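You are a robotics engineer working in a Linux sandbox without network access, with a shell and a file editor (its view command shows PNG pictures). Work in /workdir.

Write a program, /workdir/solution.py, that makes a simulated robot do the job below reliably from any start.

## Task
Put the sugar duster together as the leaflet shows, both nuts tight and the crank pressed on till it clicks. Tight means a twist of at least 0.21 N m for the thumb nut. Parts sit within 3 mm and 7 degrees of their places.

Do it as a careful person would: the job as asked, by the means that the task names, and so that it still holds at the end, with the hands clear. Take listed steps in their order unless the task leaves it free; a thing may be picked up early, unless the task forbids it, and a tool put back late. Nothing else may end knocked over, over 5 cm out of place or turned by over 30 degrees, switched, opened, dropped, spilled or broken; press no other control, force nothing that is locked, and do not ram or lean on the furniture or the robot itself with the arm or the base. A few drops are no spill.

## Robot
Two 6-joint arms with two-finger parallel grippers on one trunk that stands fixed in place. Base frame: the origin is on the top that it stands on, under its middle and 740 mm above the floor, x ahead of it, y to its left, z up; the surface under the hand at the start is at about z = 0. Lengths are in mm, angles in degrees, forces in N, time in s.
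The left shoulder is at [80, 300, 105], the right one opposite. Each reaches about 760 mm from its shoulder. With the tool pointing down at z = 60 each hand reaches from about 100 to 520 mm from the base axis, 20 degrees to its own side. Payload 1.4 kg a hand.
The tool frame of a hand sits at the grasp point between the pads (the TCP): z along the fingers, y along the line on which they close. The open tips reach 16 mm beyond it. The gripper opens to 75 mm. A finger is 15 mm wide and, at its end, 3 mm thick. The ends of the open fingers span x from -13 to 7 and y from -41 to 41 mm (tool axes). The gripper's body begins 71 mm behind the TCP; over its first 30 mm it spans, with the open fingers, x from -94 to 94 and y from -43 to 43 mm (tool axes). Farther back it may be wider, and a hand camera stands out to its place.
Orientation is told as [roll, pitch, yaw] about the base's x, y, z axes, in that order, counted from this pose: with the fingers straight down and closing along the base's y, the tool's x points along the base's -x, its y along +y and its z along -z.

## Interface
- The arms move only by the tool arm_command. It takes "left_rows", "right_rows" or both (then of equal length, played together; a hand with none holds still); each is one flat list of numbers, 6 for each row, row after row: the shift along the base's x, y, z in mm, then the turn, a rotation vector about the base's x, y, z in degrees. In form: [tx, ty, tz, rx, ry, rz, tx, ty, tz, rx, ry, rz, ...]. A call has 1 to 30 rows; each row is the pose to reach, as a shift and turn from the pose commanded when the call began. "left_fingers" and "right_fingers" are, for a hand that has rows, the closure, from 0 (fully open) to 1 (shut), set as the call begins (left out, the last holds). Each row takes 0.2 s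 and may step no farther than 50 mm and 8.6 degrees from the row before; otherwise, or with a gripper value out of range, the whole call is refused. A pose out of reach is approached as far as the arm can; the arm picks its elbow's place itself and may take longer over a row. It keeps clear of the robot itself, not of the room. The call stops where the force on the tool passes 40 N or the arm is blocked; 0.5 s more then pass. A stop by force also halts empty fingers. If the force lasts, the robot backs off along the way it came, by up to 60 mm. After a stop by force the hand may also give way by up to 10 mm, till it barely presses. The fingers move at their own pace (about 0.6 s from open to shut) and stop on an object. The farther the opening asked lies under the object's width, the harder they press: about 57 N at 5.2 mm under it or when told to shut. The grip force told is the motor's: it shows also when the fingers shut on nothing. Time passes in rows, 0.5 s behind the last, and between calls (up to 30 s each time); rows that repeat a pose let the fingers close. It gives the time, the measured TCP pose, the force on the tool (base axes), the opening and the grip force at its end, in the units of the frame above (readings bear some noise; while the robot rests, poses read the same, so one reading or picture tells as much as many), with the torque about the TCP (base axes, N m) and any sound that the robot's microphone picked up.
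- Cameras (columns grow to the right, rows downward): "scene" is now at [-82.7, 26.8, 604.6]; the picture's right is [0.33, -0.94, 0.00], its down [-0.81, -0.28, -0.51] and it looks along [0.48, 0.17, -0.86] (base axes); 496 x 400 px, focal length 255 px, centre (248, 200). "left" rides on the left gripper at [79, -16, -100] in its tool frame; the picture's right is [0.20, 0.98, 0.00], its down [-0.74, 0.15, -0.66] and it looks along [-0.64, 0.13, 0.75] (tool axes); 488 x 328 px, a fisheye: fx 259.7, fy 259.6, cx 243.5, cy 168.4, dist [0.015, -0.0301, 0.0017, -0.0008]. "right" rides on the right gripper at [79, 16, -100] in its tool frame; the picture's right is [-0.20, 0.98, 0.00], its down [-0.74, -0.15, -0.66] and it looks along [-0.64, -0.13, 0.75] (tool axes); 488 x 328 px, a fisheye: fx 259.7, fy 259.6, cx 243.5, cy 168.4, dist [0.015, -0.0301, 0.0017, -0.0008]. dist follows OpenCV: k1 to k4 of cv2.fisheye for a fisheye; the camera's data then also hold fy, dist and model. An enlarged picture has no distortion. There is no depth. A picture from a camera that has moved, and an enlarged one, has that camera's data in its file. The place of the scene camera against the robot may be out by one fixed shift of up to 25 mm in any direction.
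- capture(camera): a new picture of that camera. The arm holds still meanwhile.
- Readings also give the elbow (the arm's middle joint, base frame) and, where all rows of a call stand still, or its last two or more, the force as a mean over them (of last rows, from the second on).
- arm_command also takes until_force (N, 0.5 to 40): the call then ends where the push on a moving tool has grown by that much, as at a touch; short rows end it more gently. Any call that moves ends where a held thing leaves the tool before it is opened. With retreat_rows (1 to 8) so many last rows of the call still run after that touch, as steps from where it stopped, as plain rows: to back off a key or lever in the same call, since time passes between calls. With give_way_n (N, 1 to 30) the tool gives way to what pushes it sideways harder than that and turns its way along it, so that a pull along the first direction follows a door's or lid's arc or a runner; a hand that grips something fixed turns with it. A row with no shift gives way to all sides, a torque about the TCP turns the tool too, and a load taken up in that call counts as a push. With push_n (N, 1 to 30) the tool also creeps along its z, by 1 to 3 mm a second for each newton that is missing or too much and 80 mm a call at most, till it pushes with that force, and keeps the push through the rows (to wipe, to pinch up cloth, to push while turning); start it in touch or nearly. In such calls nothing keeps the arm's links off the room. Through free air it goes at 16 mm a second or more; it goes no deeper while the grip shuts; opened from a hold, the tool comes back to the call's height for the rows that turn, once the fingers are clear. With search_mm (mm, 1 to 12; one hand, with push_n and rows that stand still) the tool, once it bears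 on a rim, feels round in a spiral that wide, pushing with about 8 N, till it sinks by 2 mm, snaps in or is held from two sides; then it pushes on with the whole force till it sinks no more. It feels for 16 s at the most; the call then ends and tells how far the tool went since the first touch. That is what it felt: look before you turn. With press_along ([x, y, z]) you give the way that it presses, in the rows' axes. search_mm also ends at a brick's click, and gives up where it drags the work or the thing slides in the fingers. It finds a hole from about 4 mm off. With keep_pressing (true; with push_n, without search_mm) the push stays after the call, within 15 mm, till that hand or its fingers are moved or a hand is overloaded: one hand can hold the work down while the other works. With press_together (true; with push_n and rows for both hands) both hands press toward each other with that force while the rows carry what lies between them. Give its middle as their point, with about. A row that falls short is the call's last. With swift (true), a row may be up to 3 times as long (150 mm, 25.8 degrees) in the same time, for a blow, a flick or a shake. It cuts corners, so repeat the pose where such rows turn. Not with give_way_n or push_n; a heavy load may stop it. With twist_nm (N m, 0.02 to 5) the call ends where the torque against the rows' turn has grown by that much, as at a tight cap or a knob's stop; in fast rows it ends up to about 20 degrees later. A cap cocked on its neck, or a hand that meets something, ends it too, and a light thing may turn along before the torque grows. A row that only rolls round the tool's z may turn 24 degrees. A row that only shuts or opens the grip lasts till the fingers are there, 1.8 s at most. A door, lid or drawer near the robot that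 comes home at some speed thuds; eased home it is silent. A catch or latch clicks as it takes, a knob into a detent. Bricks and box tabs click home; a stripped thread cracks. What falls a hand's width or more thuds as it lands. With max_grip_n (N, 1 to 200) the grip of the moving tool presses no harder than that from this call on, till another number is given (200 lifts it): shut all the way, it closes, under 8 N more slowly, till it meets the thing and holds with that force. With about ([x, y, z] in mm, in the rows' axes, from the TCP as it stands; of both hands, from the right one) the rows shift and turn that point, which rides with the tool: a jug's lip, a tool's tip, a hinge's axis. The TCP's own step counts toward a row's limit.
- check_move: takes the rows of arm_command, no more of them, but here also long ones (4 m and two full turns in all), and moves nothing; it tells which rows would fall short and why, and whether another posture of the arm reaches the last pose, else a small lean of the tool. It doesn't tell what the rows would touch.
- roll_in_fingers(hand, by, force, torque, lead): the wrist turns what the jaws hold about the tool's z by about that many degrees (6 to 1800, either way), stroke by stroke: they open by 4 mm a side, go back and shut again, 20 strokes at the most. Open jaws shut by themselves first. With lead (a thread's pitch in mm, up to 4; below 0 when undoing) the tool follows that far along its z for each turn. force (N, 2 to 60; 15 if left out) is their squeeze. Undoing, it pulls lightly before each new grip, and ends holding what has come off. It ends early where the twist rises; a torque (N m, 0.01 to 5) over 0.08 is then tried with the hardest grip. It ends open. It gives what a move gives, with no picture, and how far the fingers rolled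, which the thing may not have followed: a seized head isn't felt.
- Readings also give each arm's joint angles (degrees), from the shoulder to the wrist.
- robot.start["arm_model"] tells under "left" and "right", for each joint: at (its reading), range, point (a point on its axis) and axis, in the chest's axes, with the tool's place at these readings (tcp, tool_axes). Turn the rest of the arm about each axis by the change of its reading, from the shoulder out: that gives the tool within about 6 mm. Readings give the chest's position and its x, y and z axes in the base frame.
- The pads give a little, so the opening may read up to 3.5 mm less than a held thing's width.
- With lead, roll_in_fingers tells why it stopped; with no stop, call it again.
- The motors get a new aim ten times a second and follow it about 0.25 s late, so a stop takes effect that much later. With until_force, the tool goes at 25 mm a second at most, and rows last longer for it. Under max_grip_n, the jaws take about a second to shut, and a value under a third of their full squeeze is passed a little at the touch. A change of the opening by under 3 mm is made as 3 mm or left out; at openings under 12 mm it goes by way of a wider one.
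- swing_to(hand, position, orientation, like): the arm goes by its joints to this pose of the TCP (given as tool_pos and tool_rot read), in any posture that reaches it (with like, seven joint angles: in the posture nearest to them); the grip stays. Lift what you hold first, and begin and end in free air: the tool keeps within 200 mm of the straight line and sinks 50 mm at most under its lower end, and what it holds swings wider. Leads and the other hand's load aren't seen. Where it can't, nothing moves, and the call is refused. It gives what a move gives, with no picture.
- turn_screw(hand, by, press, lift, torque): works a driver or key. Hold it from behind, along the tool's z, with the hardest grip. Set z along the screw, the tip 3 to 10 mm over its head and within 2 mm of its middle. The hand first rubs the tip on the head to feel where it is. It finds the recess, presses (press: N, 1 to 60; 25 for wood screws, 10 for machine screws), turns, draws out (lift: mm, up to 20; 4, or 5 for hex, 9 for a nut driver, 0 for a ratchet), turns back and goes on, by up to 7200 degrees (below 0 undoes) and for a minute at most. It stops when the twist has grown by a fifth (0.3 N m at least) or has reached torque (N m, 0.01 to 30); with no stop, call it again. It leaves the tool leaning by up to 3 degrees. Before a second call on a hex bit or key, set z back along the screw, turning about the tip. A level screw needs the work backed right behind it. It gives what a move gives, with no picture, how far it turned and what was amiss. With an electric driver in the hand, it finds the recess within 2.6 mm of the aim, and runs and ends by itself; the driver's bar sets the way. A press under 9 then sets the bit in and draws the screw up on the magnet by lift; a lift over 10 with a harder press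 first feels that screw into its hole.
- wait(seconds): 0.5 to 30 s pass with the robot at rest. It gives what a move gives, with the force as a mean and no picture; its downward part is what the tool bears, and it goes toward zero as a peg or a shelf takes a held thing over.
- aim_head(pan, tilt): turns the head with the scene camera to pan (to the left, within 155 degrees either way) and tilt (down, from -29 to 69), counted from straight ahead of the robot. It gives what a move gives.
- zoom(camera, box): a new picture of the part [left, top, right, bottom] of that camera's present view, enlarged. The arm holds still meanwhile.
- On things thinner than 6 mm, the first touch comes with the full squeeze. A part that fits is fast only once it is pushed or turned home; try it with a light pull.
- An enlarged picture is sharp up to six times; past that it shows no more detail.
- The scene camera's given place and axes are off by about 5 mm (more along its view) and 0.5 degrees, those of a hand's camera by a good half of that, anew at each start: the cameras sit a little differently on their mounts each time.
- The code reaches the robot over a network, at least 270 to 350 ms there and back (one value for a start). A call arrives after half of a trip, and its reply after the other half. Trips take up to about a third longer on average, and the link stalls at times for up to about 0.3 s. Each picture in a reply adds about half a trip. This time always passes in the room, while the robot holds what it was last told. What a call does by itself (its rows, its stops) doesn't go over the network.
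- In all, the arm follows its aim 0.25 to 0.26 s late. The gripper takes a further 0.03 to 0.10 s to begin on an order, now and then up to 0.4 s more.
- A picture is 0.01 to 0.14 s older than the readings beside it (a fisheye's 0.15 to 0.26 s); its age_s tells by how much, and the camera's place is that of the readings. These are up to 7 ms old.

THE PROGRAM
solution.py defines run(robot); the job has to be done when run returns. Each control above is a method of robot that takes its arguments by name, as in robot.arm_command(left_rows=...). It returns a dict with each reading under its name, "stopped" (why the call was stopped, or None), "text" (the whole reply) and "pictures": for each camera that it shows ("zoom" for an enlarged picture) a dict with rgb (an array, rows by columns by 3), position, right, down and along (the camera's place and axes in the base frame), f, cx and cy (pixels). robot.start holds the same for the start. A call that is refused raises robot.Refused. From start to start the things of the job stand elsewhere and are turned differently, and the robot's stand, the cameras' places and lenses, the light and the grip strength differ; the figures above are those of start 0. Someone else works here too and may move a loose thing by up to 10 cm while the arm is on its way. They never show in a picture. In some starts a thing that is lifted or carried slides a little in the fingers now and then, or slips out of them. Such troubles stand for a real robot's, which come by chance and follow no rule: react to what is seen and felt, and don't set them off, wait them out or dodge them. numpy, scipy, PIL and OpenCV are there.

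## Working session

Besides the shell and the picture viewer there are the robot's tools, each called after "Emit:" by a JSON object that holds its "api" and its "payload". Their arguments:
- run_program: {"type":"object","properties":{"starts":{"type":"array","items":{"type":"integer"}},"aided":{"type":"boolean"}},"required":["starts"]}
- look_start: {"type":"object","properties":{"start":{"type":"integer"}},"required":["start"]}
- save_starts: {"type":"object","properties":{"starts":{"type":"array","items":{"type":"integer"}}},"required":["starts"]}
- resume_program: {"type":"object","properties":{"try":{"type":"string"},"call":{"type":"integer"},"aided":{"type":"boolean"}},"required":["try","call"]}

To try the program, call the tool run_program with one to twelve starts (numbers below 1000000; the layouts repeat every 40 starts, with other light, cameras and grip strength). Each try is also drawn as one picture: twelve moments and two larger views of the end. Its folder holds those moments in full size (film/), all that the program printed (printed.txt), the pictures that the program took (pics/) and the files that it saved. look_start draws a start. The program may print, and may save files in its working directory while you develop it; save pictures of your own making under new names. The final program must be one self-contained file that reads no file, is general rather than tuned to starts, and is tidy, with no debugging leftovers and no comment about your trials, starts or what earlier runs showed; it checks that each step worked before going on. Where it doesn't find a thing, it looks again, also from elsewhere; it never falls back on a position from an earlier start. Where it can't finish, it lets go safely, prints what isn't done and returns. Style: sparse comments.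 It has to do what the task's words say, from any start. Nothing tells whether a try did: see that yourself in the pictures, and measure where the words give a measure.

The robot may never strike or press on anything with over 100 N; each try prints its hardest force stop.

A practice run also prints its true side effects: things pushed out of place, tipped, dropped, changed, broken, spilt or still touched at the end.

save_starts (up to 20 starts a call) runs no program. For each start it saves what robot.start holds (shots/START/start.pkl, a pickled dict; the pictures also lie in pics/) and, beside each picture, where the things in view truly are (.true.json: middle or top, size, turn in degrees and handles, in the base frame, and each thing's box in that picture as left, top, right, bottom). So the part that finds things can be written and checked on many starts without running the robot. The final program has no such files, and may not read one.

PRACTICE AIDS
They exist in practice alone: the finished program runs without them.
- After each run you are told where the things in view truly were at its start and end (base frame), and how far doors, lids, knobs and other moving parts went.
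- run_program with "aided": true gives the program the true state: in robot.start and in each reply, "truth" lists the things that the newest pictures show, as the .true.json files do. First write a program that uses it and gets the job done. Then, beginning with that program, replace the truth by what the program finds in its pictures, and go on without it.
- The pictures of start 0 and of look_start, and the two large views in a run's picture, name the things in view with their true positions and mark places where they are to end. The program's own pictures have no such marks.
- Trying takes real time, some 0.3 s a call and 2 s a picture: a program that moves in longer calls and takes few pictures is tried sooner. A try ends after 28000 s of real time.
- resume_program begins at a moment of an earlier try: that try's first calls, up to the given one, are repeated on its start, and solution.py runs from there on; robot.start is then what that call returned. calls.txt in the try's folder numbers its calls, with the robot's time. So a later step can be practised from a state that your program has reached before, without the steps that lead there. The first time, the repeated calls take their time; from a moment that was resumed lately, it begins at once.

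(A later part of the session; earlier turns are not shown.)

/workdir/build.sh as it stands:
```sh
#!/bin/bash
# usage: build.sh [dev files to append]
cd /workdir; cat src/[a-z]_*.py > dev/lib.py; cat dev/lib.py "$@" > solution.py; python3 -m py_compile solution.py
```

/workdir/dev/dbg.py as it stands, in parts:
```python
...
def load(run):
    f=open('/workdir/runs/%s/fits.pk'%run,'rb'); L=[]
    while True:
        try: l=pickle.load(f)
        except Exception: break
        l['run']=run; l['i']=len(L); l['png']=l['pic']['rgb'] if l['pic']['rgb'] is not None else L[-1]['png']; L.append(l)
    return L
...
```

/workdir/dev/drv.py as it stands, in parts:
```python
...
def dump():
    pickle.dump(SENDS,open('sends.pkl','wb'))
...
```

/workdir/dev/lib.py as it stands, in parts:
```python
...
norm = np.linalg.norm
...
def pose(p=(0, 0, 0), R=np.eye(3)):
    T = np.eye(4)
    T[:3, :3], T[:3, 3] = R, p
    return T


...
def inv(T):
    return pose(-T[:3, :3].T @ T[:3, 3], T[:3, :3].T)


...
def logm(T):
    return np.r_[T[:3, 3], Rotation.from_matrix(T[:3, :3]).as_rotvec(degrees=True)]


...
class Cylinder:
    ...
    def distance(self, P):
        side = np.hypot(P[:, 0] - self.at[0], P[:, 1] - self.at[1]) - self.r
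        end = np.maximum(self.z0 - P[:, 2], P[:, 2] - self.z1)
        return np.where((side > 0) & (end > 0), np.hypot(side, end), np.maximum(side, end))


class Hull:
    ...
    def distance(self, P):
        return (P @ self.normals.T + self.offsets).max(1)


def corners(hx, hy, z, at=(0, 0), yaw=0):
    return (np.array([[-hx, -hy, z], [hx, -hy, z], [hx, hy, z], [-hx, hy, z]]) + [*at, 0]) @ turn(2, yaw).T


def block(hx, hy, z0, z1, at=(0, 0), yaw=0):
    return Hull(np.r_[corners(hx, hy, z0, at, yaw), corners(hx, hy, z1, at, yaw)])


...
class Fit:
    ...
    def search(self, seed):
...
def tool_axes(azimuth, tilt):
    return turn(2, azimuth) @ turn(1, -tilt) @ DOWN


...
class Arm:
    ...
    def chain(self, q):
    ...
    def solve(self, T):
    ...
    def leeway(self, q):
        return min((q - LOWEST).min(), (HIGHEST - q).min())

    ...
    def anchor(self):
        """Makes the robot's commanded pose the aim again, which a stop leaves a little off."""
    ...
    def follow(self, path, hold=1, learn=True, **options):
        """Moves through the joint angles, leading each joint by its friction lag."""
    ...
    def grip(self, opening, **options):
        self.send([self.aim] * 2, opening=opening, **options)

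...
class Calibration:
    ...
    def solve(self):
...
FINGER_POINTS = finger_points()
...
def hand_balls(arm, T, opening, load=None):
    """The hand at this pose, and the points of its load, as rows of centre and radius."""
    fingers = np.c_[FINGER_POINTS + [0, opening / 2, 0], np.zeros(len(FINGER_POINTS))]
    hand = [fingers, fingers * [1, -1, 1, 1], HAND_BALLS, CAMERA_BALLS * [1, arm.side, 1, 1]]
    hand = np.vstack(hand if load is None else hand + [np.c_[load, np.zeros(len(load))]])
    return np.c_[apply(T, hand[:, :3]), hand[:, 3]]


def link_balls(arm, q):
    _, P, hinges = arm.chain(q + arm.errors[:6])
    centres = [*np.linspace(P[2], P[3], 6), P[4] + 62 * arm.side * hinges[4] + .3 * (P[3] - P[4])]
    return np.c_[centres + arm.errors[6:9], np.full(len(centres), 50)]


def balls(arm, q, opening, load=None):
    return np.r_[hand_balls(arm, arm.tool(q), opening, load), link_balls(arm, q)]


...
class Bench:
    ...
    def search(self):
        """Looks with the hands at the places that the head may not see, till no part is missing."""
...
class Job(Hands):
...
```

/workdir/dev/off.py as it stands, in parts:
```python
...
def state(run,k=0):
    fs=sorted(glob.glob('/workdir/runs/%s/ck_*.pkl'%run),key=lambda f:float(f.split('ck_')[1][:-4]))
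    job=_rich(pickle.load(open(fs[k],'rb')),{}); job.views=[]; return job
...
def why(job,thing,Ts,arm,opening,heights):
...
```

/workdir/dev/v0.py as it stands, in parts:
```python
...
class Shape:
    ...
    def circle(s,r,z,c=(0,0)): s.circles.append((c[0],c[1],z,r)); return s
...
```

View /workdir/m1.png

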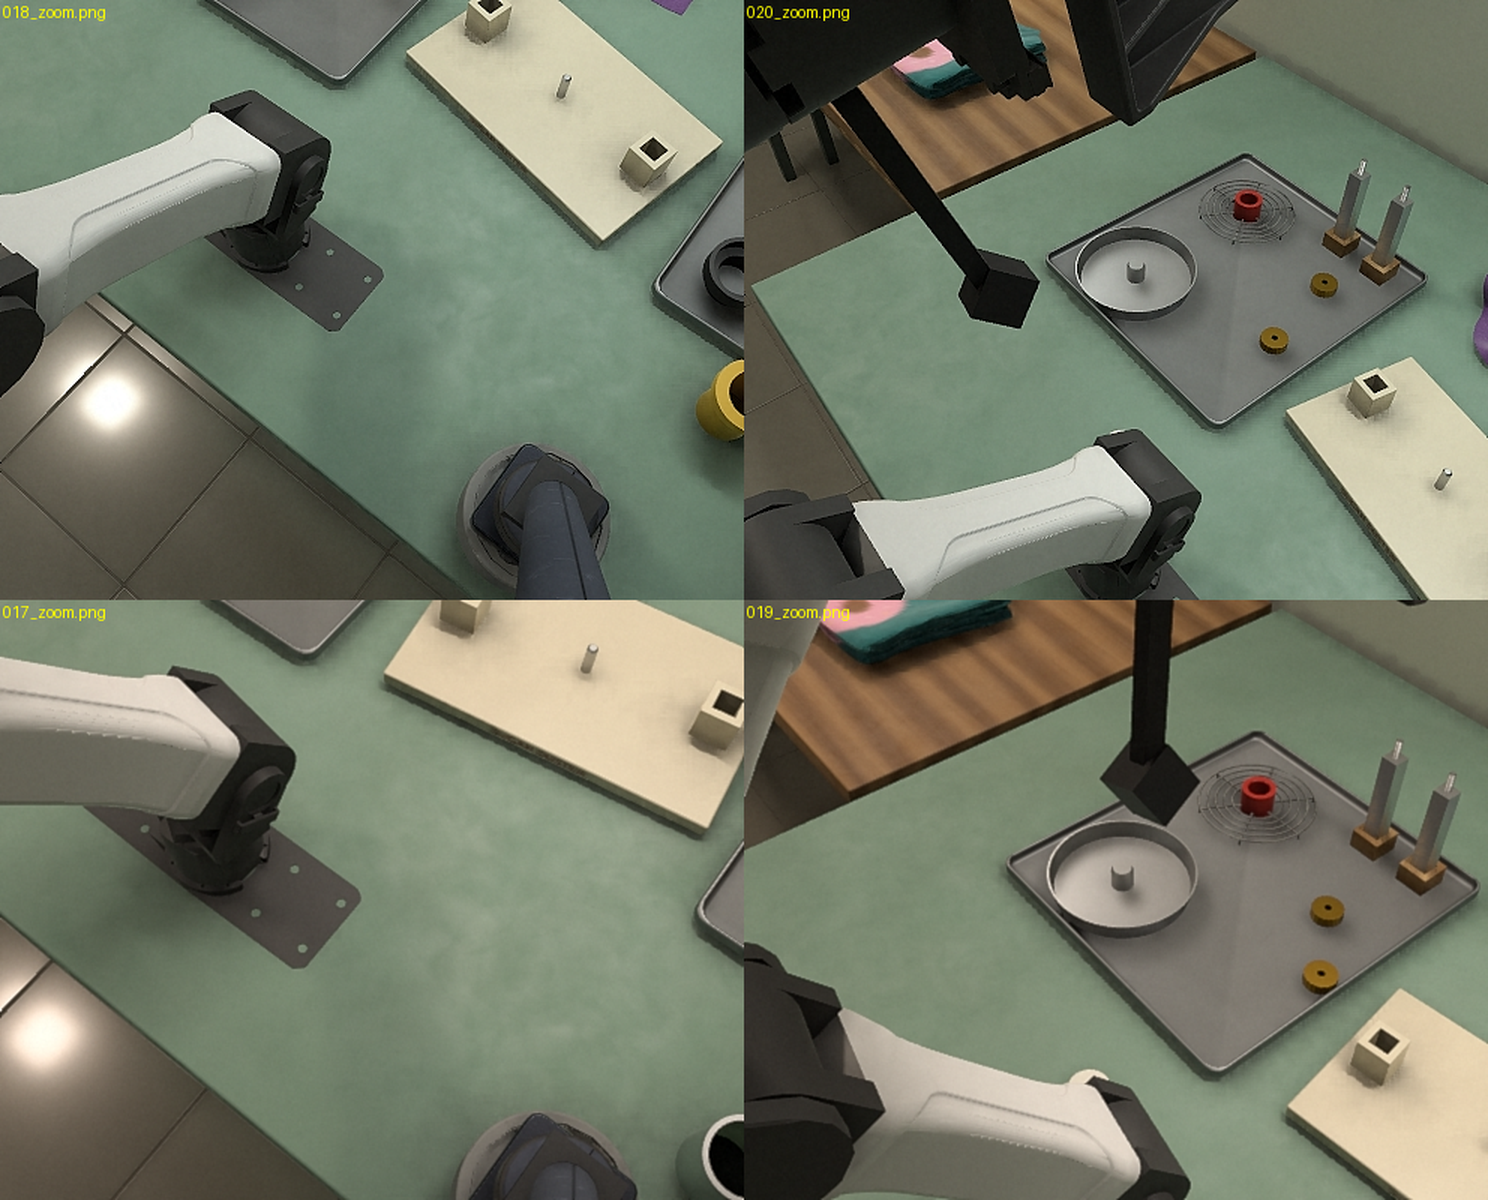

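```bash
cd /workdir; cat > dev/t26.py <<'E'
exec(open('/workdir/dev/off.py').read())
import re,collections
job=state('028_start4'); arm=job.arms[0]
D=pickle.load(open('/workdir/runs/029_start2/checks.pkl','rb')); why=collections.Counter(); B=[]; OK=[]
for qs,t in D:
    m=re.search(r'\(row (\d+): ([^;]*); short by ([\d.]+) mm',t)
    if not m: why['ok']+=1; OK.append(qs[-1]); continue
    k=int(m[1])-1; why[m[2]+(' early' if k<8 else '')]+=1
    if 'body' in m[2] and k>=8:
        f=np.clip(1-(float(m[3])-0)/9,-.5,1); B.append((qs[k-1],qs[k],float(m[3])))
    elif 'body' not in m[2] and why[m[2]+(' early' if k<8 else '')]<8:
        T,P,_=arm.chain(qs[k]); print(m[2],m[3],k,qs[k-1],qs[k],'wrist r %.0f'%norm((P[4]-P[0])[:2]))
print(why); pickle.dump((B,OK),open('/tmp/off/B.pkl','wb'))
print(collections.Counter(b[2] for b in B))
for a,b,s in B[:40]:
    T,P,H=arm.chain(a); print(a.round(),'tcp r %.0f z %.0f'%(norm((T[:3,3]-P[0])[:2]),T[2,3]),'wrist r %.0f z %.0f'%(norm((P[4]-P[0])[:2]),P[4][2]),'J4 r %.0f z %.0f'%(norm((P[3]-P[0])[:2]),P[3][2]),s)
E
python3 dev/t26.py
```

```text
joint 6 at its end (1 is at the shoulder) 24.0 6 [ 71.85   1.09 115.61  63.39  83.55 -82.51] [ 83.88  -1.42 118.32  64.68  82.59 -96.35] wrist r 257
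joint 6 at its end (1 is at the shoulder) 15.0 7 [-76.59  -2.12 134.57  44.    73.52  86.38] [-87.49  -4.73 139.6   42.33  71.27  98.64] wrist r 218
joint 6 at its end (1 is at the shoulder) 15.0 7 [-64.93  -5.49 125.29  57.51  84.98  94.4 ] [-74.15  -8.58 129.    57.77  84.37 107.82] wrist r 225
joint 6 at its end (1 is at the shoulder) 19.0 7 [ 76.97  -5.17 118.63  65.41  89.97 -96.46] [  88.01   -8.21  121.38   66.81   90.06 -110.31] wrist r 231
joint 6 at its end (1 is at the shoulder) 23.0 7 [-81.54   0.8  122.46  58.23  98.59  93.45] [-93.14  -1.4  125.76  58.59  99.92 106.72] wrist r 246
joint 6 at its end (1 is at the shoulder) 16.0 7 [-77.3   -9.22 121.58  63.4   80.72  95.38] [-88.3  -12.84 124.75  64.51  79.49 108.93] wrist r 216
joint 6 at its end (1 is at the shoulder) 24.0 7 [-76.42  -0.19 111.04  72.76 104.21  95.05] [-87.29  -2.53 112.71  75.21 106.34 108.55] wrist r 252
Counter({"the arm would meet the robot's body": 441, "the arm would meet the robot's body early": 29, 'ok': 20, 'joint 6 at its end (1 is at the shoulder) early': 10})
Counter({5.0: 55, 7.0: 53, 10.0: 53, 6.0: 51, 9.0: 49, 3.0: 42, 8.0: 40, 11.0: 40, 4.0: 34, 12.0: 24})
[-41. -34. 137.  80.  75.  77.] tcp r 133 z 105 wrist r 122 z 254 J4 r 126 z 328 7.0
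[ 28. -37. 150.  36.  71. -28.] tcp r 205 z 55 wrist r 148 z 215 J4 r 109 z 277 9.0
[ -7. -35. 156.  28.  97.  11.] tcp r 196 z 18 wrist r 148 z 183 J4 r 111 z 246 5.0
[ 38. -22. 131.  74.  90.  -8.] tcp r 115 z 90 wrist r 167 z 254 J4 r 171 z 328 7.0
[ 92. -11. 134.  65.  97. -42.] tcp r 151 z 53 wrist r 197 z 209 J4 r 207 z 282 10.0
[-93. -37. 138.  71.  77. -57.] tcp r 124 z 84 wrist r 124 z 256 J4 r 113 z 329 6.0
[ 70. -36. 132.  86.  77. -98.] tcp r 115 z 107 wrist r 114 z 279 J4 r 117 z 353 8.0
[-34. -40. 136.  77.  72. -67.] tcp r 115 z 96 wrist r 110 z 268 J4 r 100 z 341 12.0
[-70. -28. 138.  64. 101.  63.] tcp r 151 z 63 wrist r 154 z 235 J4 r 146 z 309 3.0
[ 86. -35. 136.  80. 116.  90.] tcp r 124 z 93 wrist r 120 z 262 J4 r 120 z 336 7.0
[ 98. -33. 138.  78. 101. -73.] tcp r 124 z 91 wrist r 123 z 245 J4 r 127 z 319 12.0
[-75. -40. 144.  37.  83.  -8.] tcp r 223 z 97 wrist r 149 z 252 J4 r 101 z 308 4.0
[ 55. -36. 154.  53. 111.  65.] tcp r 133 z 16 wrist r 121 z 186 J4 r 109 z 259 7.0
[-79.  -8. 134.  63.  86.  24.] tcp r 142 z 42 wrist r 204 z 198 J4 r 215 z 271 5.0
[-59. -18. 128.  84.  91.  -2.] tcp r 88 z 107 wrist r 172 z 256 J4 r 191 z 328 9.0
[-53. -27. 146.  66.  58. -97.] tcp r 142 z 38 wrist r 138 z 202 J4 r 143 z 276 3.0
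[ -87.  -11.  141.   63.   55. -112.] tcp r 169 z 21 wrist r 178 z 181 J4 r 195 z 253 7.0
[  10.  -29.  144.   69.   64. -100.] tcp r 133 z 45 wrist r 134 z 214 J4 r 139 z 287 10.0
[ 27.  -6. 137.  54.  92. -15.] tcp r 151 z 16 wrist r 210 z 176 J4 r 217 z 250 11.0
[ 66. -31. 138.  71.  92.  46.] tcp r 115 z 75 wrist r 137 z 243 J4 r 134 z 317 10.0
[ -1. -54. 153.  61. 125.  57.] tcp r 133 z 56 wrist r 84 z 212 J4 r 58 z 281 9.0
[-63. -32. 144.  65.  75. -79.] tcp r 133 z 47 wrist r 133 z 219 J4 r 129 z 293 12.0
[-78. -23. 144.  59.  96. -89.] tcp r 169 z 38 wrist r 158 z 198 J4 r 158 z 272 12.0
[ 23. -27. 142.  41.  85. -12.] tcp r 205 z 55 wrist r 177 z 225 J4 r 147 z 292 9.0
[-31. -47. 140.  66.  68. -45.] tcp r 133 z 95 wrist r 101 z 261 J4 r 76 z 331 4.0
[ 42. -15. 140.  67. 102. -44.] tcp r 124 z 50 wrist r 170 z 195 J4 r 187 z 267 7.0
[ 37. -24. 142.  64.  89.  14.] tcp r 106 z 45 wrist r 154 z 209 J4 r 157 z 283 5.0
[-69. -34. 137.  78. 124.  93.] tcp r 133 z 89 wrist r 123 z 251 J4 r 125 z 325 4.0
[-19. -37. 136.  55.  90.   0.] tcp r 178 z 102 wrist r 143 z 271 J4 r 111 z 337 8.0
[-22. -28. 135.  76.  87.  49.] tcp r 115 z 90 wrist r 143 z 253 J4 r 146 z 327 10.0
[-26. -50. 163.  30.  58. -36.] tcp r 187 z 29 wrist r 111 z 174 J4 r 67 z 234 11.0
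[ 13. -18. 131.  81.  81.  32.] tcp r 106 z 95 wrist r 169 z 242 J4 r 187 z 314 10.0
[ 37. -22. 141.  65.  83.  63.] tcp r 142 z 52 wrist r 159 z 210 J4 r 164 z 284 9.0
[ 31. -45. 135.  78. 108.  58.] tcp r 106 z 108 wrist r 94 z 278 J4 r 80 z 351 3.0
[-16. -28. 144.  66.  94. 103.] tcp r 151 z 44 wrist r 141 z 213 J4 r 142 z 287 3.0
[-28. -16. 135.  58.  90.   1.] tcp r 160 z 51 wrist r 195 z 220 J4 r 191 z 293 7.0
[-79. -28. 143.  67.  80.  75.] tcp r 142 z 57 wrist r 141 z 213 J4 r 145 z 287 5.0
[-46. -54. 148.  65. 119.  53.] tcp r 124 z 73 wrist r 81 z 234 J4 r 56 z 303 10.0
[ 56. -17. 139.  71. 101. -40.] tcp r 115 z 60 wrist r 166 z 208 J4 r 181 z 280 11.0
[  7. -58. 153.  59. 114.  42.] tcp r 124 z 52 wrist r 78 z 214 J4 r 47 z 281 12.0
```

```bash
cd /workdir; cat > dev/t27.py <<'E'
exec(open('/workdir/dev/off.py').read())
import matplotlib; matplotlib.use('Agg'); import matplotlib.pyplot as plt
job=state('028_start4'); arm=job.arms[0]
B,OK=pickle.load(open('/tmp/off/B.pkl','rb'))
def segd(a,b,c,d):
    t=np.linspace(0,1,41)[:,None]; P=a+(b-a)*t; u=np.clip((P-c)@(d-c)/((d-c)@(d-c)),0,1)[:,None]
    return norm(P-c-u*(d-c),axis=1).min()
F=[]
for a,b,s in B:
    T,P,H=arm.chain((a+b)/2); tcp=T[:3,3]; z=T[:3,2]; foot=P[0]-[0,0,105]
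    F.append([segd(P[4],tcp,foot,P[0]),segd(P[4],tcp,P[1],P[2]),segd(P[4],P[4]+100*z,P[1],P[2]),segd(P[3],P[4],P[1],P[2]),segd(tcp-100*z,tcp,foot,P[0]),segd(tcp-100*z,tcp,P[1],P[2]),norm(P[4]-P[1]),norm(tcp-P[1]),a[2],a[3]])
F=np.array(F); names='w-tcp/base w-tcp/upper w+100/upper j4-w/upper tool/base tool/upper w/sh tcp/sh q3 q4'.split()
for n,f in zip(names,F.T): print(n,np.percentile(f,[0,5,25,50,75,95,100]).round())
fig,ax=plt.subplots(2,3,figsize=(15,9))
for x,(i,j) in zip(ax.flat,((0,1),(0,2),(4,5),(4,3),(6,7),(8,9))): x.scatter(F[:,i],F[:,j],s=8,c=[abs(b[0][4]-90) for b in B]); x.set_xlabel(names[i]); x.set_ylabel(names[j])
plt.tight_layout(); plt.savefig('/workdir/m1.png',dpi=70)
E
python3 dev/t27.py
```

```text
Traceback (most recent call last):
  File "/workdir/dev/t27.py", line 2, in <module>
    import matplotlib; matplotlib.use('Agg'); import matplotlib.pyplot as plt
    ^^^^^^^^^^^^^^^^^
ModuleNotFoundError: No module named 'matplotlib'
```

```bash
cd /workdir; cat >> dev/off.py <<'E'
def scatter(panels,out='/workdir/m1.png',cols=3,S=360):
    ims=[]
    for x,y,c,label in panels:
        im=np.full((S,S,3),255,np.uint8); x,y=np.array(x,float),np.array(y,float); c=np.zeros(len(x)) if c is None else (np.array(c,float)-min(c))/(np.ptp(c)+1e-9)
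        for a,b,k in zip(x,y,c): cv2.circle(im,(int(20+(S-30)*(a-x.min())/np.ptp(x)),int(S-25-(S-45)*(b-y.min())/np.ptp(y))),2,(int(255*k),0,int(255*(1-k))),-1)
        cv2.putText(im,'%s x %.1f..%.1f y %.1f..%.1f'%(label,x.min(),x.max(),y.min(),y.max()),(2,12),0,.36,(0,0,0),1); cv2.rectangle(im,(0,0),(S-1,S-1),(0,0,0)); ims.append(im)
    while len(ims)%cols: ims.append(ims[0]*0)
    Image.fromarray(np.vstack([np.hstack(ims[i:i+cols]) for i in range(0,len(ims),cols)])).save(out)
E
sed -i '/matplotlib/d;/^fig,ax/d;/^for x,(i,j)/d;/^plt/d' dev/t27.py; cat >> dev/t27.py <<'E'
scatter([(F[:,i],F[:,j],[abs(b[0][4]-90) for b in B],names[i]+' '+names[j]) for i,j in ((0,1),(0,2),(4,5),(4,3),(6,7),(8,9))])
E
python3 dev/t27.py
```

```text
w-tcp/base [ 72.  84. 110. 126. 144. 173. 194.]
w-tcp/upper [ 52.  73.  95. 108. 127. 155. 176.]
w+100/upper [ 76. 106. 115. 126. 147. 179. 191.]
j4-w/upper [ 83. 128. 153. 167. 180. 195. 202.]
tool/base [ 64.  83. 108. 122. 144. 160. 187.]
tool/upper [ 45.  66.  90. 104. 126. 142. 169.]
w/sh [ 83. 128. 157. 175. 193. 208. 216.]
tcp/sh [ 54.  74. 101. 125. 145. 176. 235.]
q3 [127. 131. 136. 140. 145. 154. 165.]
q4 [15. 44. 59. 66. 74. 82. 86.]
```

View /workdir/m1.png

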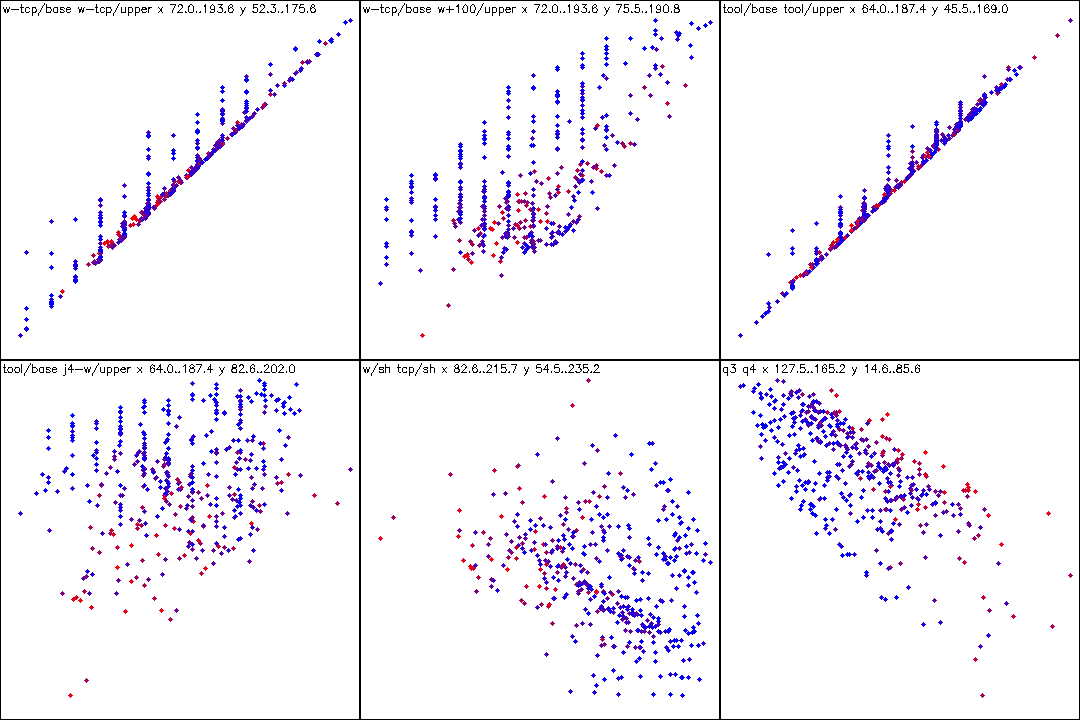

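```bash
cd /workdir; cat > dev/t28.py <<'E'
exec(open('/workdir/dev/off.py').read())
from scipy.optimize import least_squares
job=state('028_start4'); arm=job.arms[0]
B,OK=pickle.load(open('/tmp/off/B.pkl','rb'))
def pd(P,c,d):
    u=np.clip((P-c)@(d-c)/((d-c)@(d-c)+1e-9),0,1)[:,None]; return norm(P-c-u*(d-c),axis=1)
F=[];Q=[(a+b)/2 for a,b,s in B]
nf=2*len(FINGER_POINTS)
for q in Q:
    T,P,H=arm.chain(q); b=hand_balls(arm,T,75); foot=P[0]-[0,0,105]
    d1=pd(b[:,:3],P[1],P[2])-b[:,3]; d0=pd(b[:,:3],foot,P[0])-b[:,3]
    F.append([d0.min(),d1.min(),d0[:nf].min(),d1[:nf].min(),d0[nf:].min(),d1[nf:].min(),q[5],T[2,3]])
F=np.array(F); names='base upper fbase fupper bbase bupper q6 z'.split()
for n,f in zip(names,F.T): print(n,np.percentile(f,[0,5,25,50,75,95,100]).round())
scatter([(F[:,i],F[:,j],F[:,7],names[i]+' '+names[j]) for i,j in ((6,0),(6,1),(6,5),(3,5),(7,1),(7,0))])
E
python3 dev/t28.py
```

```text
base [ 42.  51.  59.  65.  71.  97. 111.]
upper [ 21.  28.  40.  45.  51.  79. 103.]
fbase [ 51.  58.  64.  71.  98. 151. 179.]
fupper [ 41.  43.  47.  55.  84. 133. 161.]
bbase [ 42.  52.  64.  79.  89. 108. 123.]
bupper [ 21.  28.  40.  58.  68.  88. 104.]
q6 [-114.  -98.  -48.   -0.   48.   96.  112.]
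z [ 15.  19.  37.  60.  87. 106. 110.]
```

View /workdir/m1.png

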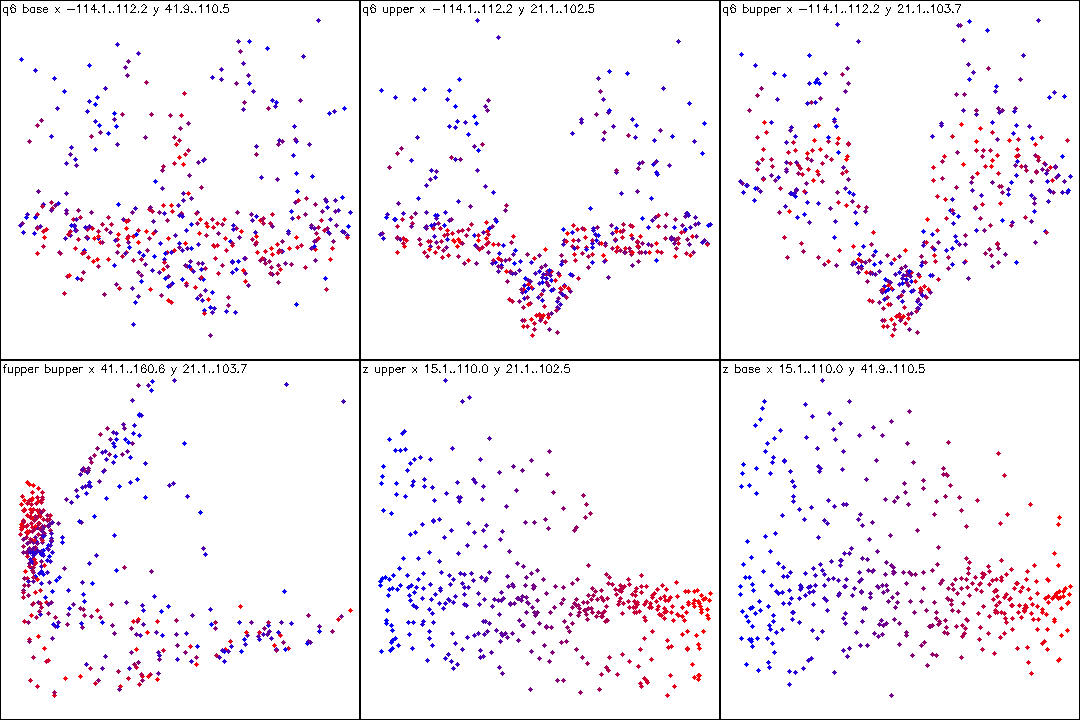

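```bash
cd /workdir; cat >> dev/t28.py <<'E'
out=[i for i in range(len(Q)) if F[i,1]>58]
for i in sorted(out,key=lambda i:Q[i][0])[::2]:
    T,P,H=arm.chain(Q[i]); b=hand_balls(arm,T,75); c=b[:,:3]-arm.root[:3,3]
    pl=block(38,102,0,21).distance(c)-b[:,3]; post=norm(b[:,:2],axis=1)-b[:,3]
    print(Q[i].round(),(T-arm.root)[:3,3].round(),'plate %.0f post %.0f upper %.0f'%(pl.min(),post.min(),F[i,1]), c[pl.argmin()].round())
E
python3 dev/t28.py | tail -42
```

```text
bupper [ 21.  28.  40.  58.  68.  88. 104.]
q6 [-114.  -98.  -48.   -0.   48.   96.  112.]
z [ 15.  19.  37.  60.  87. 106. 110.]
[-125.   -5.  131.   71.   77.   37.] [-24. 145.  64.] plate 26 post 389 upper 84 [-33. 108.  47.]
[-119.   -1.  137.   59.   75.   43.] [ -2. 155.  22.] plate 8 post 401 upper 89 [ -9. 110.  26.]
[-108.  -22.  145.   57.   62.  -91.] [-12. 164.  25.] plate 14 post 393 upper 82 [ -7. 116.  29.]
[-105.  -16.  142.   55.   89.   43.] [ -3. 146.  23.] plate 3 post 392 upper 79 [-21. 104.  24.]
[-99. -22. 141.  67.  78.  66.] [ 55. 136.  60.] plate 22 post 388 upper 66 [ 44. 100.  43.]
[-95. -31. 156.  16.  58. -33.] [ 47. 241.  41.] plate 4 post 401 upper 98 [-28. 123.  48.]
[-93. -25. 143.  57.  99.  61.] [  3. 155.  38.] plate 12 post 395 upper 72 [-11. 114.  32.]
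[-90. -27. 138.  64.  93.  35.] [ 14. 137.  63.] plate 26 post 372 upper 78 [-16. 109.  47.]
[-88. -20. 146.  50.  85. -49.] [-12. 155.  16.] plate 9 post 358 upper 78 [ 12. 111.  30.]
[-85. -27. 141.  60.  83. -49.] [ -1. 146.  51.] plate 14 post 351 upper 70 [ 19. 111.  35.]
[-83. -27. 138.  64.  83. -59.] [  1. 146.  63.] plate 25 post 367 upper 67 [ 14. 108.  46.]
[-82. -21. 142.  61.  86.  64.] [ 71. 128.  40.] plate 5 post 388 upper 65 [42. 98. 26.]
[-79.  -9. 135.  63.  86.  24.] [ 53. 127.  42.] plate 6 post 371 upper 77 [ 16. 108.  27.]
[-77. -11. 136.  63.  87.  24.] [ 57. 125.  43.] plate 7 post 366 upper 76 [ 19. 109.  28.]
[-75. -23. 142.  65. 105. 102.] [ 37. 151.  38.] plate 7 post 394 upper 71 [ 38. 109.  27.]
[-74. -21. 144.  54.  96.  62.] [ 65. 141.  24.] plate 4 post 398 upper 75 [ 38. 104.  25.]
[-70. -29. 139.  65. 101.  63.] [ 55. 136.  63.] plate 25 post 387 upper 64 [ 28. 106.  46.]
[-65. -23. 141.  60.  92.  39.] [ 79. 113.  45.] plate 7 post 351 upper 72 [41. 97. 28.]
[-64. -23. 148.  58.  80.  73.] [119.  85.  27.] plate 19 post 367 upper 65 [57. 75. 36.]
[-61. -19. 149.  52. 107. -83.] [ -7. 173.  22.] plate 10 post 395 upper 85 [ 11. 112.  26.]
[-51. -24. 153.  52.  71.  86.] [159.  43.  22.] plate 22 post 349 upper 72 [54. 59. 43.]
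[-43. -17. 145.  62. 125. 109.] [ 62. 143.  20.] plate 2 post 388 upper 76 [ 40. 104.  12.]
[-37. -12. 146.  57. 112. -62.] [ 38. 151.  30.] plate 1 post 381 upper 75 [ 35. 101.  22.]
[-21. -35. 156.  35.  63. -46.] [182.  18.  16.] plate 10 post 335 upper 69 [59. 73. 54.]
[ 24. -24. 151.  56.  75.  76.] [  74. -126.   24.] plate 2 post 144 upper 63 [  40. -101.   14.]
[ 36. -23. 142.  66.  83.  62.] [  64. -122.   52.] plate 15 post 126 upper 58 [ 49. -87.  36.]
[ 48. -33. 156.  38.  54. -59.] [  63. -171.   18.] plate 24 post 133 upper 87 [  24. -126.   38.]
[ 58. -28. 149.  46.  72. -53.] [  73. -147.   20.] plate 15 post 125 upper 73 [  32. -117.   32.]
[ 60. -37. 149.  58.  51. -75.] [   7. -155.   50.] plate 21 post 111 upper 63 [ -20. -121.   42.]
[ 65. -15. 138.  62.  85.  46.] [  17. -145.   45.] plate 7 post 111 upper 75 [  34. -108.   28.]
[ 69. -27. 137.  73.  73. -99.] [  44. -140.   68.] plate 30 post 95 upper 69 [  38. -103.   51.]
[ 70. -27. 145.  62.  94. -82.] [  98. -109.   40.] plate 19 post 132 upper 60 [ 57. -79.  40.]
[  74.  -26.  136.   76.   61. -102.] [  -4. -146.   76.] plate 37 post 87 upper 68 [ -10. -109.   58.]
[ 75. -21. 151.  61. 134. 107.] [114. -92.  18.] plate 21 post 120 upper 68 [ 58. -57.  42.]
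[ 76. -20. 143.  57.  90. -66.] [  76. -136.   28.] plate 7 post 106 upper 75 [  41. -109.   18.]
[ 81. -27. 143.  65.  94. -80.] [  76. -126.   50.] plate 18 post 102 upper 61 [ 53. -94.  39.]
[ 83. -19. 143.  55.  89. -61.] [  54. -146.   25.] plate 5 post 86 upper 76 [  33. -105.   26.]
[ 87. -16. 133.  71.  98. -44.] [  59. -124.   75.] plate 37 post 91 upper 70 [  30. -101.   58.]
[ 98. -29. 145.  61. 122.  84.] [  29. -153.   46.] plate 11 post 102 upper 65 [  40. -113.   30.]
```

```bash
cd /workdir; cat > dev/t29.py <<'E'
exec(open('/workdir/dev/off.py').read())
from scipy.optimize import least_squares
job=state('028_start4'); arm=job.arms[0]
B,OK=pickle.load(open('/tmp/off/B.pkl','rb'))
Q=[b-(b-a)*s/9 for a,b,s in B]; nf=2*len(FINGER_POINTS)
def frames(q,opening):
    T,P,H=arm.chain(q); b=hand_balls(arm,T,opening); u=(P[2]-P[1])/264; M=np.array([np.cross(H[1],u),H[1],u]).T
    return np.c_[(b[:,:3]-P[1])@M,b[:,3]],b[:,:3]-arm.root[:3,3]
for opening in (75,50,0):
    FR=[frames(q,opening) for q in Q]; U=np.array([f[0] for f in FR]); W=np.array([f[1] for f in FR]); rad=U[...,3]
    def gaps(x):
        R0,R1,w,shr,px,py,pz,tr,tz,m,ox=x
        r=np.where(rad>0,rad-shr,0)
        lat=np.maximum(np.abs(U[...,1])-w,0)
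        joint=np.sqrt(U[...,0]**2+lat**2+U[...,2]**2)-R0-r
        link=np.sqrt((U[...,0]-ox)**2+lat**2+np.minimum(U[...,2],0)**2)-R1-r
        h=Hull(np.r_[corners(px,py,0),corners(px,py,pz),corners(tr,tr,tz)]).distance(W.reshape(-1,3)).reshape(r.shape)-r-m
        return np.c_[joint.min(1),link.min(1),h.min(1)]
    x0=np.array([40,32,10,4,38,102,21,33,65,5,0.])
    s=least_squares(lambda x:np.r_[gaps(x).min(1),.05*(x-x0)],x0,loss='soft_l1',f_scale=2,diff_step=1e-3); g=gaps(s.x); e=g.min(1)
    print(opening,s.x.round(1),'res',np.percentile(e,[0,1,5,25,50,75,95,99,100]).round(1),np.bincount(g.argmin(1)))
    if opening==75:
        for i in np.argsort(-e)[:8]: print('   ',Q[i].round(),g[i].round())
        sc=[([q[5] for q in Q],e,g.argmin(1),'q6'),([q[3] for q in Q],e,g.argmin(1),'q4'),([q[1] for q in Q],e,g.argmin(1),'q2')]
scatter(sc)
E
python3 dev/t29.py
```

```text
75 [ 49.8  46.6  -2.3   6.7  25.4 108.6  58.5  52.9  61.2   0.   -9.6] res [-7.9 -5.8 -3.6 -1.7 -0.   1.5  5.   9.9 11.1] [255  56 130]
    [ 27. -16. 136.  61.  90. -23.] [12. 11. 46.]
    [-40. -14. 135.  62.  91. -21.] [14. 11. 50.]
    [-54. -34. 138.  64.  82. -31.] [11. 10. 39.]
    [-57. -27. 136.  63.  86. -25.] [12. 10. 45.]
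    [-19. -31. 140.  64.  85. -33.] [11. 10. 27.]
    [-25. -44. 135.  70.  77. -33.] [18.  9. 38.]
    [ 42. -18. 136.  67.  92. -25.] [22.  9. 17.]
    [ 38.  -4. 132.  63.  91.  -5.] [13.  8. 49.]
50 [ 57.8  65.9  -7.7  15.2 210.3 196.1 122.6  33.   65.  -60.6 -22.2] res [-11.8  -8.5  -4.4  -0.6  -0.2   0.8   4.6   8.7  11.9] [151  28 262]
0 [ 417.4   32.  -408.7   27.3  258.1  226.7  142.6   33.    65.   -70.7    0. ] res [-9.3 -5.2 -3.  -0.5 -0.2  0.5  4.9 13.9 18.4] [135   0 306]
```

```bash
cd /workdir; cat > dev/e12.py <<'E'
def check(robot,arm,qs):
    start=arm.chain(arm.aim)[0]; rows=[]
    for q in qs:
        T=arm.chain(q)[0]; rows+=[*(T-start)[:3,3].tolist(),*logm(T@inv(start))[3:].tolist()]
    return np.array(qs),robot.check_move(left_rows=rows)['text']
def run(robot):
    job=Job(robot); rng=np.random.default_rng(1); out=[]; out2=[]
    P=np.array([0,-30,105,-60,90,0.])
    arm=job.arms[1]; arm.follow(list(np.linspace(arm.q,P,32)),learn=False)
    arm=job.arms[0]; arm.follow(list(np.linspace(arm.q,[0,15,100,55,90,0],12)),learn=False); arm.anchor()
    while len(out)<250:
        h=rng.uniform(-60,90); z=rng.uniform(15,70) if len(out)<170 else rng.uniform(70,420); tilt=rng.uniform(-26,50); az=rng.uniform(-180,180)
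        R=tool_axes(az,tilt); u=np.array([np.cos(np.radians(h)),np.sin(np.radians(h)),0])
        qs=[arm.solve(pose(u*r+[0,0,z],R)) for r in np.arange(220,39,-9.)]; k=0
        while k<len(qs) and arm.leeway(qs[k])>1 and arm.chain(qs[k])[1][4][1]<170: k+=1
        if k<18: continue
        out.append(check(robot,arm,list(np.linspace(arm.aim,qs[0],9)[1:-1])+qs[:k]))
    arm.grip(30)
    for qs,t in pickle.load(open('/workdir/runs/029_start2/checks.pkl','rb'))[:150]: out2.append(check(robot,arm,qs))
    pickle.dump((out,out2),open('checks.pkl','wb'))
E
./build.sh dev/drv.py dev/e12.py
```

```text
(no output)
```

Emit:
{"api": "run_program", "payload": {"starts": [2], "aided": true}}

```text
start 2: the program ran to its end; ended at 165 s after 405 calls; force stops 0; side effects: none; picture: runs/031_start2/film.png
truly, at the start (base frame, mm): duster base middle [321.0, 183.0, 22.0], turned -102.0 degrees; catch pan middle [276.0, 547.0, 16.0], turned 33.0 degrees; wire grid middle [448.0, 550.0, 17.0], turned -90.0 degrees; hopper bridge middle [488.0, -110.0, 17.0], turned -90.0 degrees; square column middle [495.0, 445.0, 66.0], turned -90.0 degrees; spout collar middle [258.0, -25.0, 19.0], turned -90.0 degrees; hopper tube middle [241.0, -156.0, 30.0], turned 93.0 degrees; sieve cup middle [161.0, -74.0, 28.0], turned 77.0 degrees; stirring paddle middle [419.0, -53.0, 49.0], turned 19.0 degrees; hopper lid middle [335.0, -110.0, 12.0], turned -90.0 degrees; shaft bush middle [360.0, -181.0, 14.0], turned 28.0 degrees; thumb nut middle [327.0, 387.0, 11.0], turned -143.0 degrees; thumb nut middle [426.0, 409.0, 11.0], turned 29.0 degrees; crank handle middle [416.0, -184.0, 19.0], turned -54.0 degrees; hopper tray middle [370.0, -110.0, 7.0], turned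 -90.0 degrees; pan tray middle [370.0, 490.0, 12.0], turned -90.0 degrees
truly, at the end (base frame, mm): duster base middle [321.0, 183.0, 22.0], turned -102.0 degrees; catch pan middle [276.0, 547.0, 16.0], turned 33.0 degrees; wire grid middle [448.0, 550.0, 17.0], turned -90.0 degrees; hopper bridge middle [488.0, -110.0, 17.0], turned -90.0 degrees; square column middle [495.0, 445.0, 66.0], turned -90.0 degrees; spout collar middle [258.0, -25.0, 19.0], turned -90.0 degrees; hopper tube middle [241.0, -156.0, 30.0], turned 93.0 degrees; sieve cup middle [161.0, -74.0, 28.0], turned 77.0 degrees; stirring paddle middle [419.0, -53.0, 49.0], turned 19.0 degrees; hopper lid middle [335.0, -110.0, 12.0], turned -90.0 degrees; shaft bush middle [360.0, -181.0, 14.0], turned 28.0 degrees; thumb nut middle [327.0, 387.0, 11.0], turned -143.0 degrees; thumb nut middle [426.0, 409.0, 11.0], turned 29.0 degrees; crank handle middle [416.0, -184.0, 19.0], turned -54.0 degrees; pan tray middle [370.0, 490.0, 12.0], turned -90.0 degrees; napkin middle [607.0, 226.0, 21.0], its own corners [[715.0, 184.0, 1.0], [666.0, 287.0, 1.0], [638.0, 303.0, 1.0], [479.0, 145.0, 1.0]], 25% lying open
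```

```bash
cd /workdir; cat > dev/t30.py <<'E'
exec(open('/workdir/dev/off.py').read())
import re,collections
job=state('028_start4'); arm=job.arms[0]
D,D2=pickle.load(open('/workdir/runs/031_start2/checks.pkl','rb')); D1=pickle.load(open('/workdir/runs/029_start2/checks.pkl','rb'))
def first(t):
    m=re.search(r'\(row (\d+): ([^;]*); short by ([\d.]+) mm',t); return m and (int(m[1])-1,m[2],float(m[3]))
d=[(first(a[1]),first(b[1])) for a,b in zip(D1,D2)]
print('closed gains mm',np.percentile([(b[0]*9-b[2])-(a[0]*9-a[2]) for a,b in d if a and b],[0,10,25,50,75,90,100]))
F=[]; why=collections.Counter(); ok=[]
for qs,t in D:
    f=first(t); why[f and (f[1],f[0]<8)]+=1
    q=qs[-1] if not f else qs[f[0]]-(qs[f[0]]-qs[f[0]-1])*f[2]/9
    b=balls(arm,q-arm.errors[:6],75); T=arm.chain(q)[0]; b=np.r_[hand_balls(arm,T,75),link_balls(arm,q-arm.errors[:6])-[*arm.errors[6:9],0]]
    r=norm(b[:,:2],axis=1)-b[:,3]; i=r.argmin()
    if not f: ok.append(r[i])
    elif f[0]>=8: F.append([r[i],b[i,2],T[2,3],np.degrees(np.arctan2(b[i,1],b[i,0])),b[i,3]])
F=np.array(F); print(why,np.sort(ok).round()); print(np.percentile(F[:,0],[0,5,25,50,75,95,100]))
scatter([(F[:,1],F[:,0],F[:,4],'z r'),(F[:,3],F[:,0],F[:,4],'heading r'),(F[:,2],F[:,0],F[:,4],'tcpz r')])
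E
python3 dev/t30.py
```

```text
closed gains mm [-21.   0.   0.  10.  21.  24. 144.]
Counter({("the arm would meet the robot's body", False): 200, None: 25, ("the arm would meet the robot's body", True): 17, ('joint 6 at its end (1 is at the shoulder)', True): 5, ('the arm would meet the other arm', True): 2, ('joint 4 at its end (1 is at the shoulder)', True): 1}) [-38. -36. -32. -30. -25. -25. -24. -18. -18. -17. -15. -13. -13. -12. -11. -11. -10.  -7.  -1.   1.  10.  11.  17.  17.  36.]
[-24.86 -15.49   0.22  13.96  32.09  48.38  54.05]
```

View /workdir/m1.png

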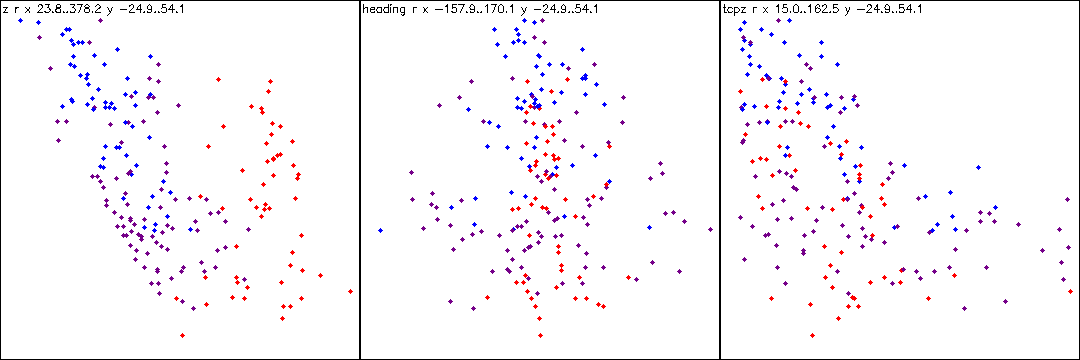

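```bash
cd /workdir; cat > dev/t29.py <<'E'
exec(open('/workdir/dev/off.py').read())
from scipy.optimize import least_squares
import re
job=state('028_start4'); arm=job.arms[0]
D,D2=pickle.load(open('/workdir/runs/031_start2/checks.pkl','rb')); D1=pickle.load(open('/workdir/runs/029_start2/checks.pkl','rb'))
def first(t):
    m=re.search(r'\(row (\d+): ([^;]*); short by ([\d.]+) mm',t); return m and (int(m[1])-1,m[2],float(m[3]))
Q=[];O=[]
for DD,o in ((D1,75),(D2,30)):
    for qs,t in DD:
        f=first(t)
        if f and f[0]>=8 and 'body' in f[1]: Q.append(qs[f[0]]-(qs[f[0]]-qs[f[0]-1])*f[2]/9); O.append(o)
def frames(q,opening):
    T,P,H=arm.chain(q); b=hand_balls(arm,T,opening); u=(P[2]-P[1])/264; M=np.array([np.cross(H[1],u),H[1],u]).T
    return np.c_[(b[:,:3]-P[1])@M,b[:,3]],b[:,:3]-arm.root[:3,3]
FR=[frames(q,o) for q,o in zip(Q,O)]; U=np.array([f[0] for f in FR]); W=np.array([f[1] for f in FR]); rad=U[...,3]
def gaps(x):
    R0,R1,shr,px,py,pz,tr,tz=x
    r=rad*shr
    joint=np.sqrt(U[...,0]**2+U[...,1]**2+U[...,2]**2)-R0-r
    link=np.sqrt(U[...,0]**2+U[...,1]**2+np.minimum(U[...,2],0)**2)-R1-r
    h=Hull(np.r_[corners(px,py,0),corners(px,py,pz),corners(tr,tr,tz)]).distance(W.reshape(-1,3)).reshape(r.shape)-r
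    return np.c_[joint.min(1),link.min(1),h.min(1)]
x0=np.array([47,40,.8,38,108,35,50,70])
s=least_squares(lambda x:np.r_[gaps(x).min(1),.1*(x-x0)],x0,loss='soft_l1',f_scale=2,diff_step=1e-3); g=gaps(s.x); e=g.min(1); O=np.array(O)
for o in 75,30: print(o,s.x.round(2),'res',np.percentile(e[O==o],[0,1,5,25,50,75,95,99,100]).round(1),np.bincount(g.argmin(1)))
for i in np.argsort(-e)[:10]: print('   ',O[i],Q[i].round(),g[i].round())
scatter([([q[5] for q in Q],e,O,'q6'),([q[5] for q in Q],e,g.argmin(1),'q6'),([q[1] for q in Q],e,g.argmin(1),'q2')])
E
python3 dev/t29.py
```

```text
75 [ 48.97  37.67   0.69  24.37 110.08  56.26  54.17  61.73] res [-8.7 -6.1 -3.8 -1.7 -0.   1.6  5.  10.2 11.1] [327  70 170]
30 [ 48.97  37.67   0.69  24.37 110.08  56.26  54.17  61.73] res [-7.7 -6.3 -4.4 -1.3  0.1  1.8  4.1  5.6  6.5] [327  70 170]
    75 [ 27. -16. 136.  61.  90. -23.] [12. 11. 44.]
    75 [-19. -31. 140.  64.  85. -33.] [11. 12. 25.]
    75 [-54. -34. 138.  64.  82. -31.] [11. 11. 37.]
    75 [-40. -14. 135.  62.  91. -21.] [14. 10. 48.]
    75 [-57. -27. 136.  63.  86. -25.] [12. 10. 44.]
    75 [-25. -44. 135.  70.  77. -33.] [18. 10. 36.]
    75 [ 42. -18. 136.  67.  92. -25.] [22. 10. 16.]
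    75 [ 15. -11. 134.  59.  90.  -8.] [ 8.  8. 70.]
    75 [ 38.  -4. 132.  63.  91.  -5.] [14.  7. 48.]
    75 [-30.  -5. 134.  60.  90.   0.] [ 9.  7. 56.]
```

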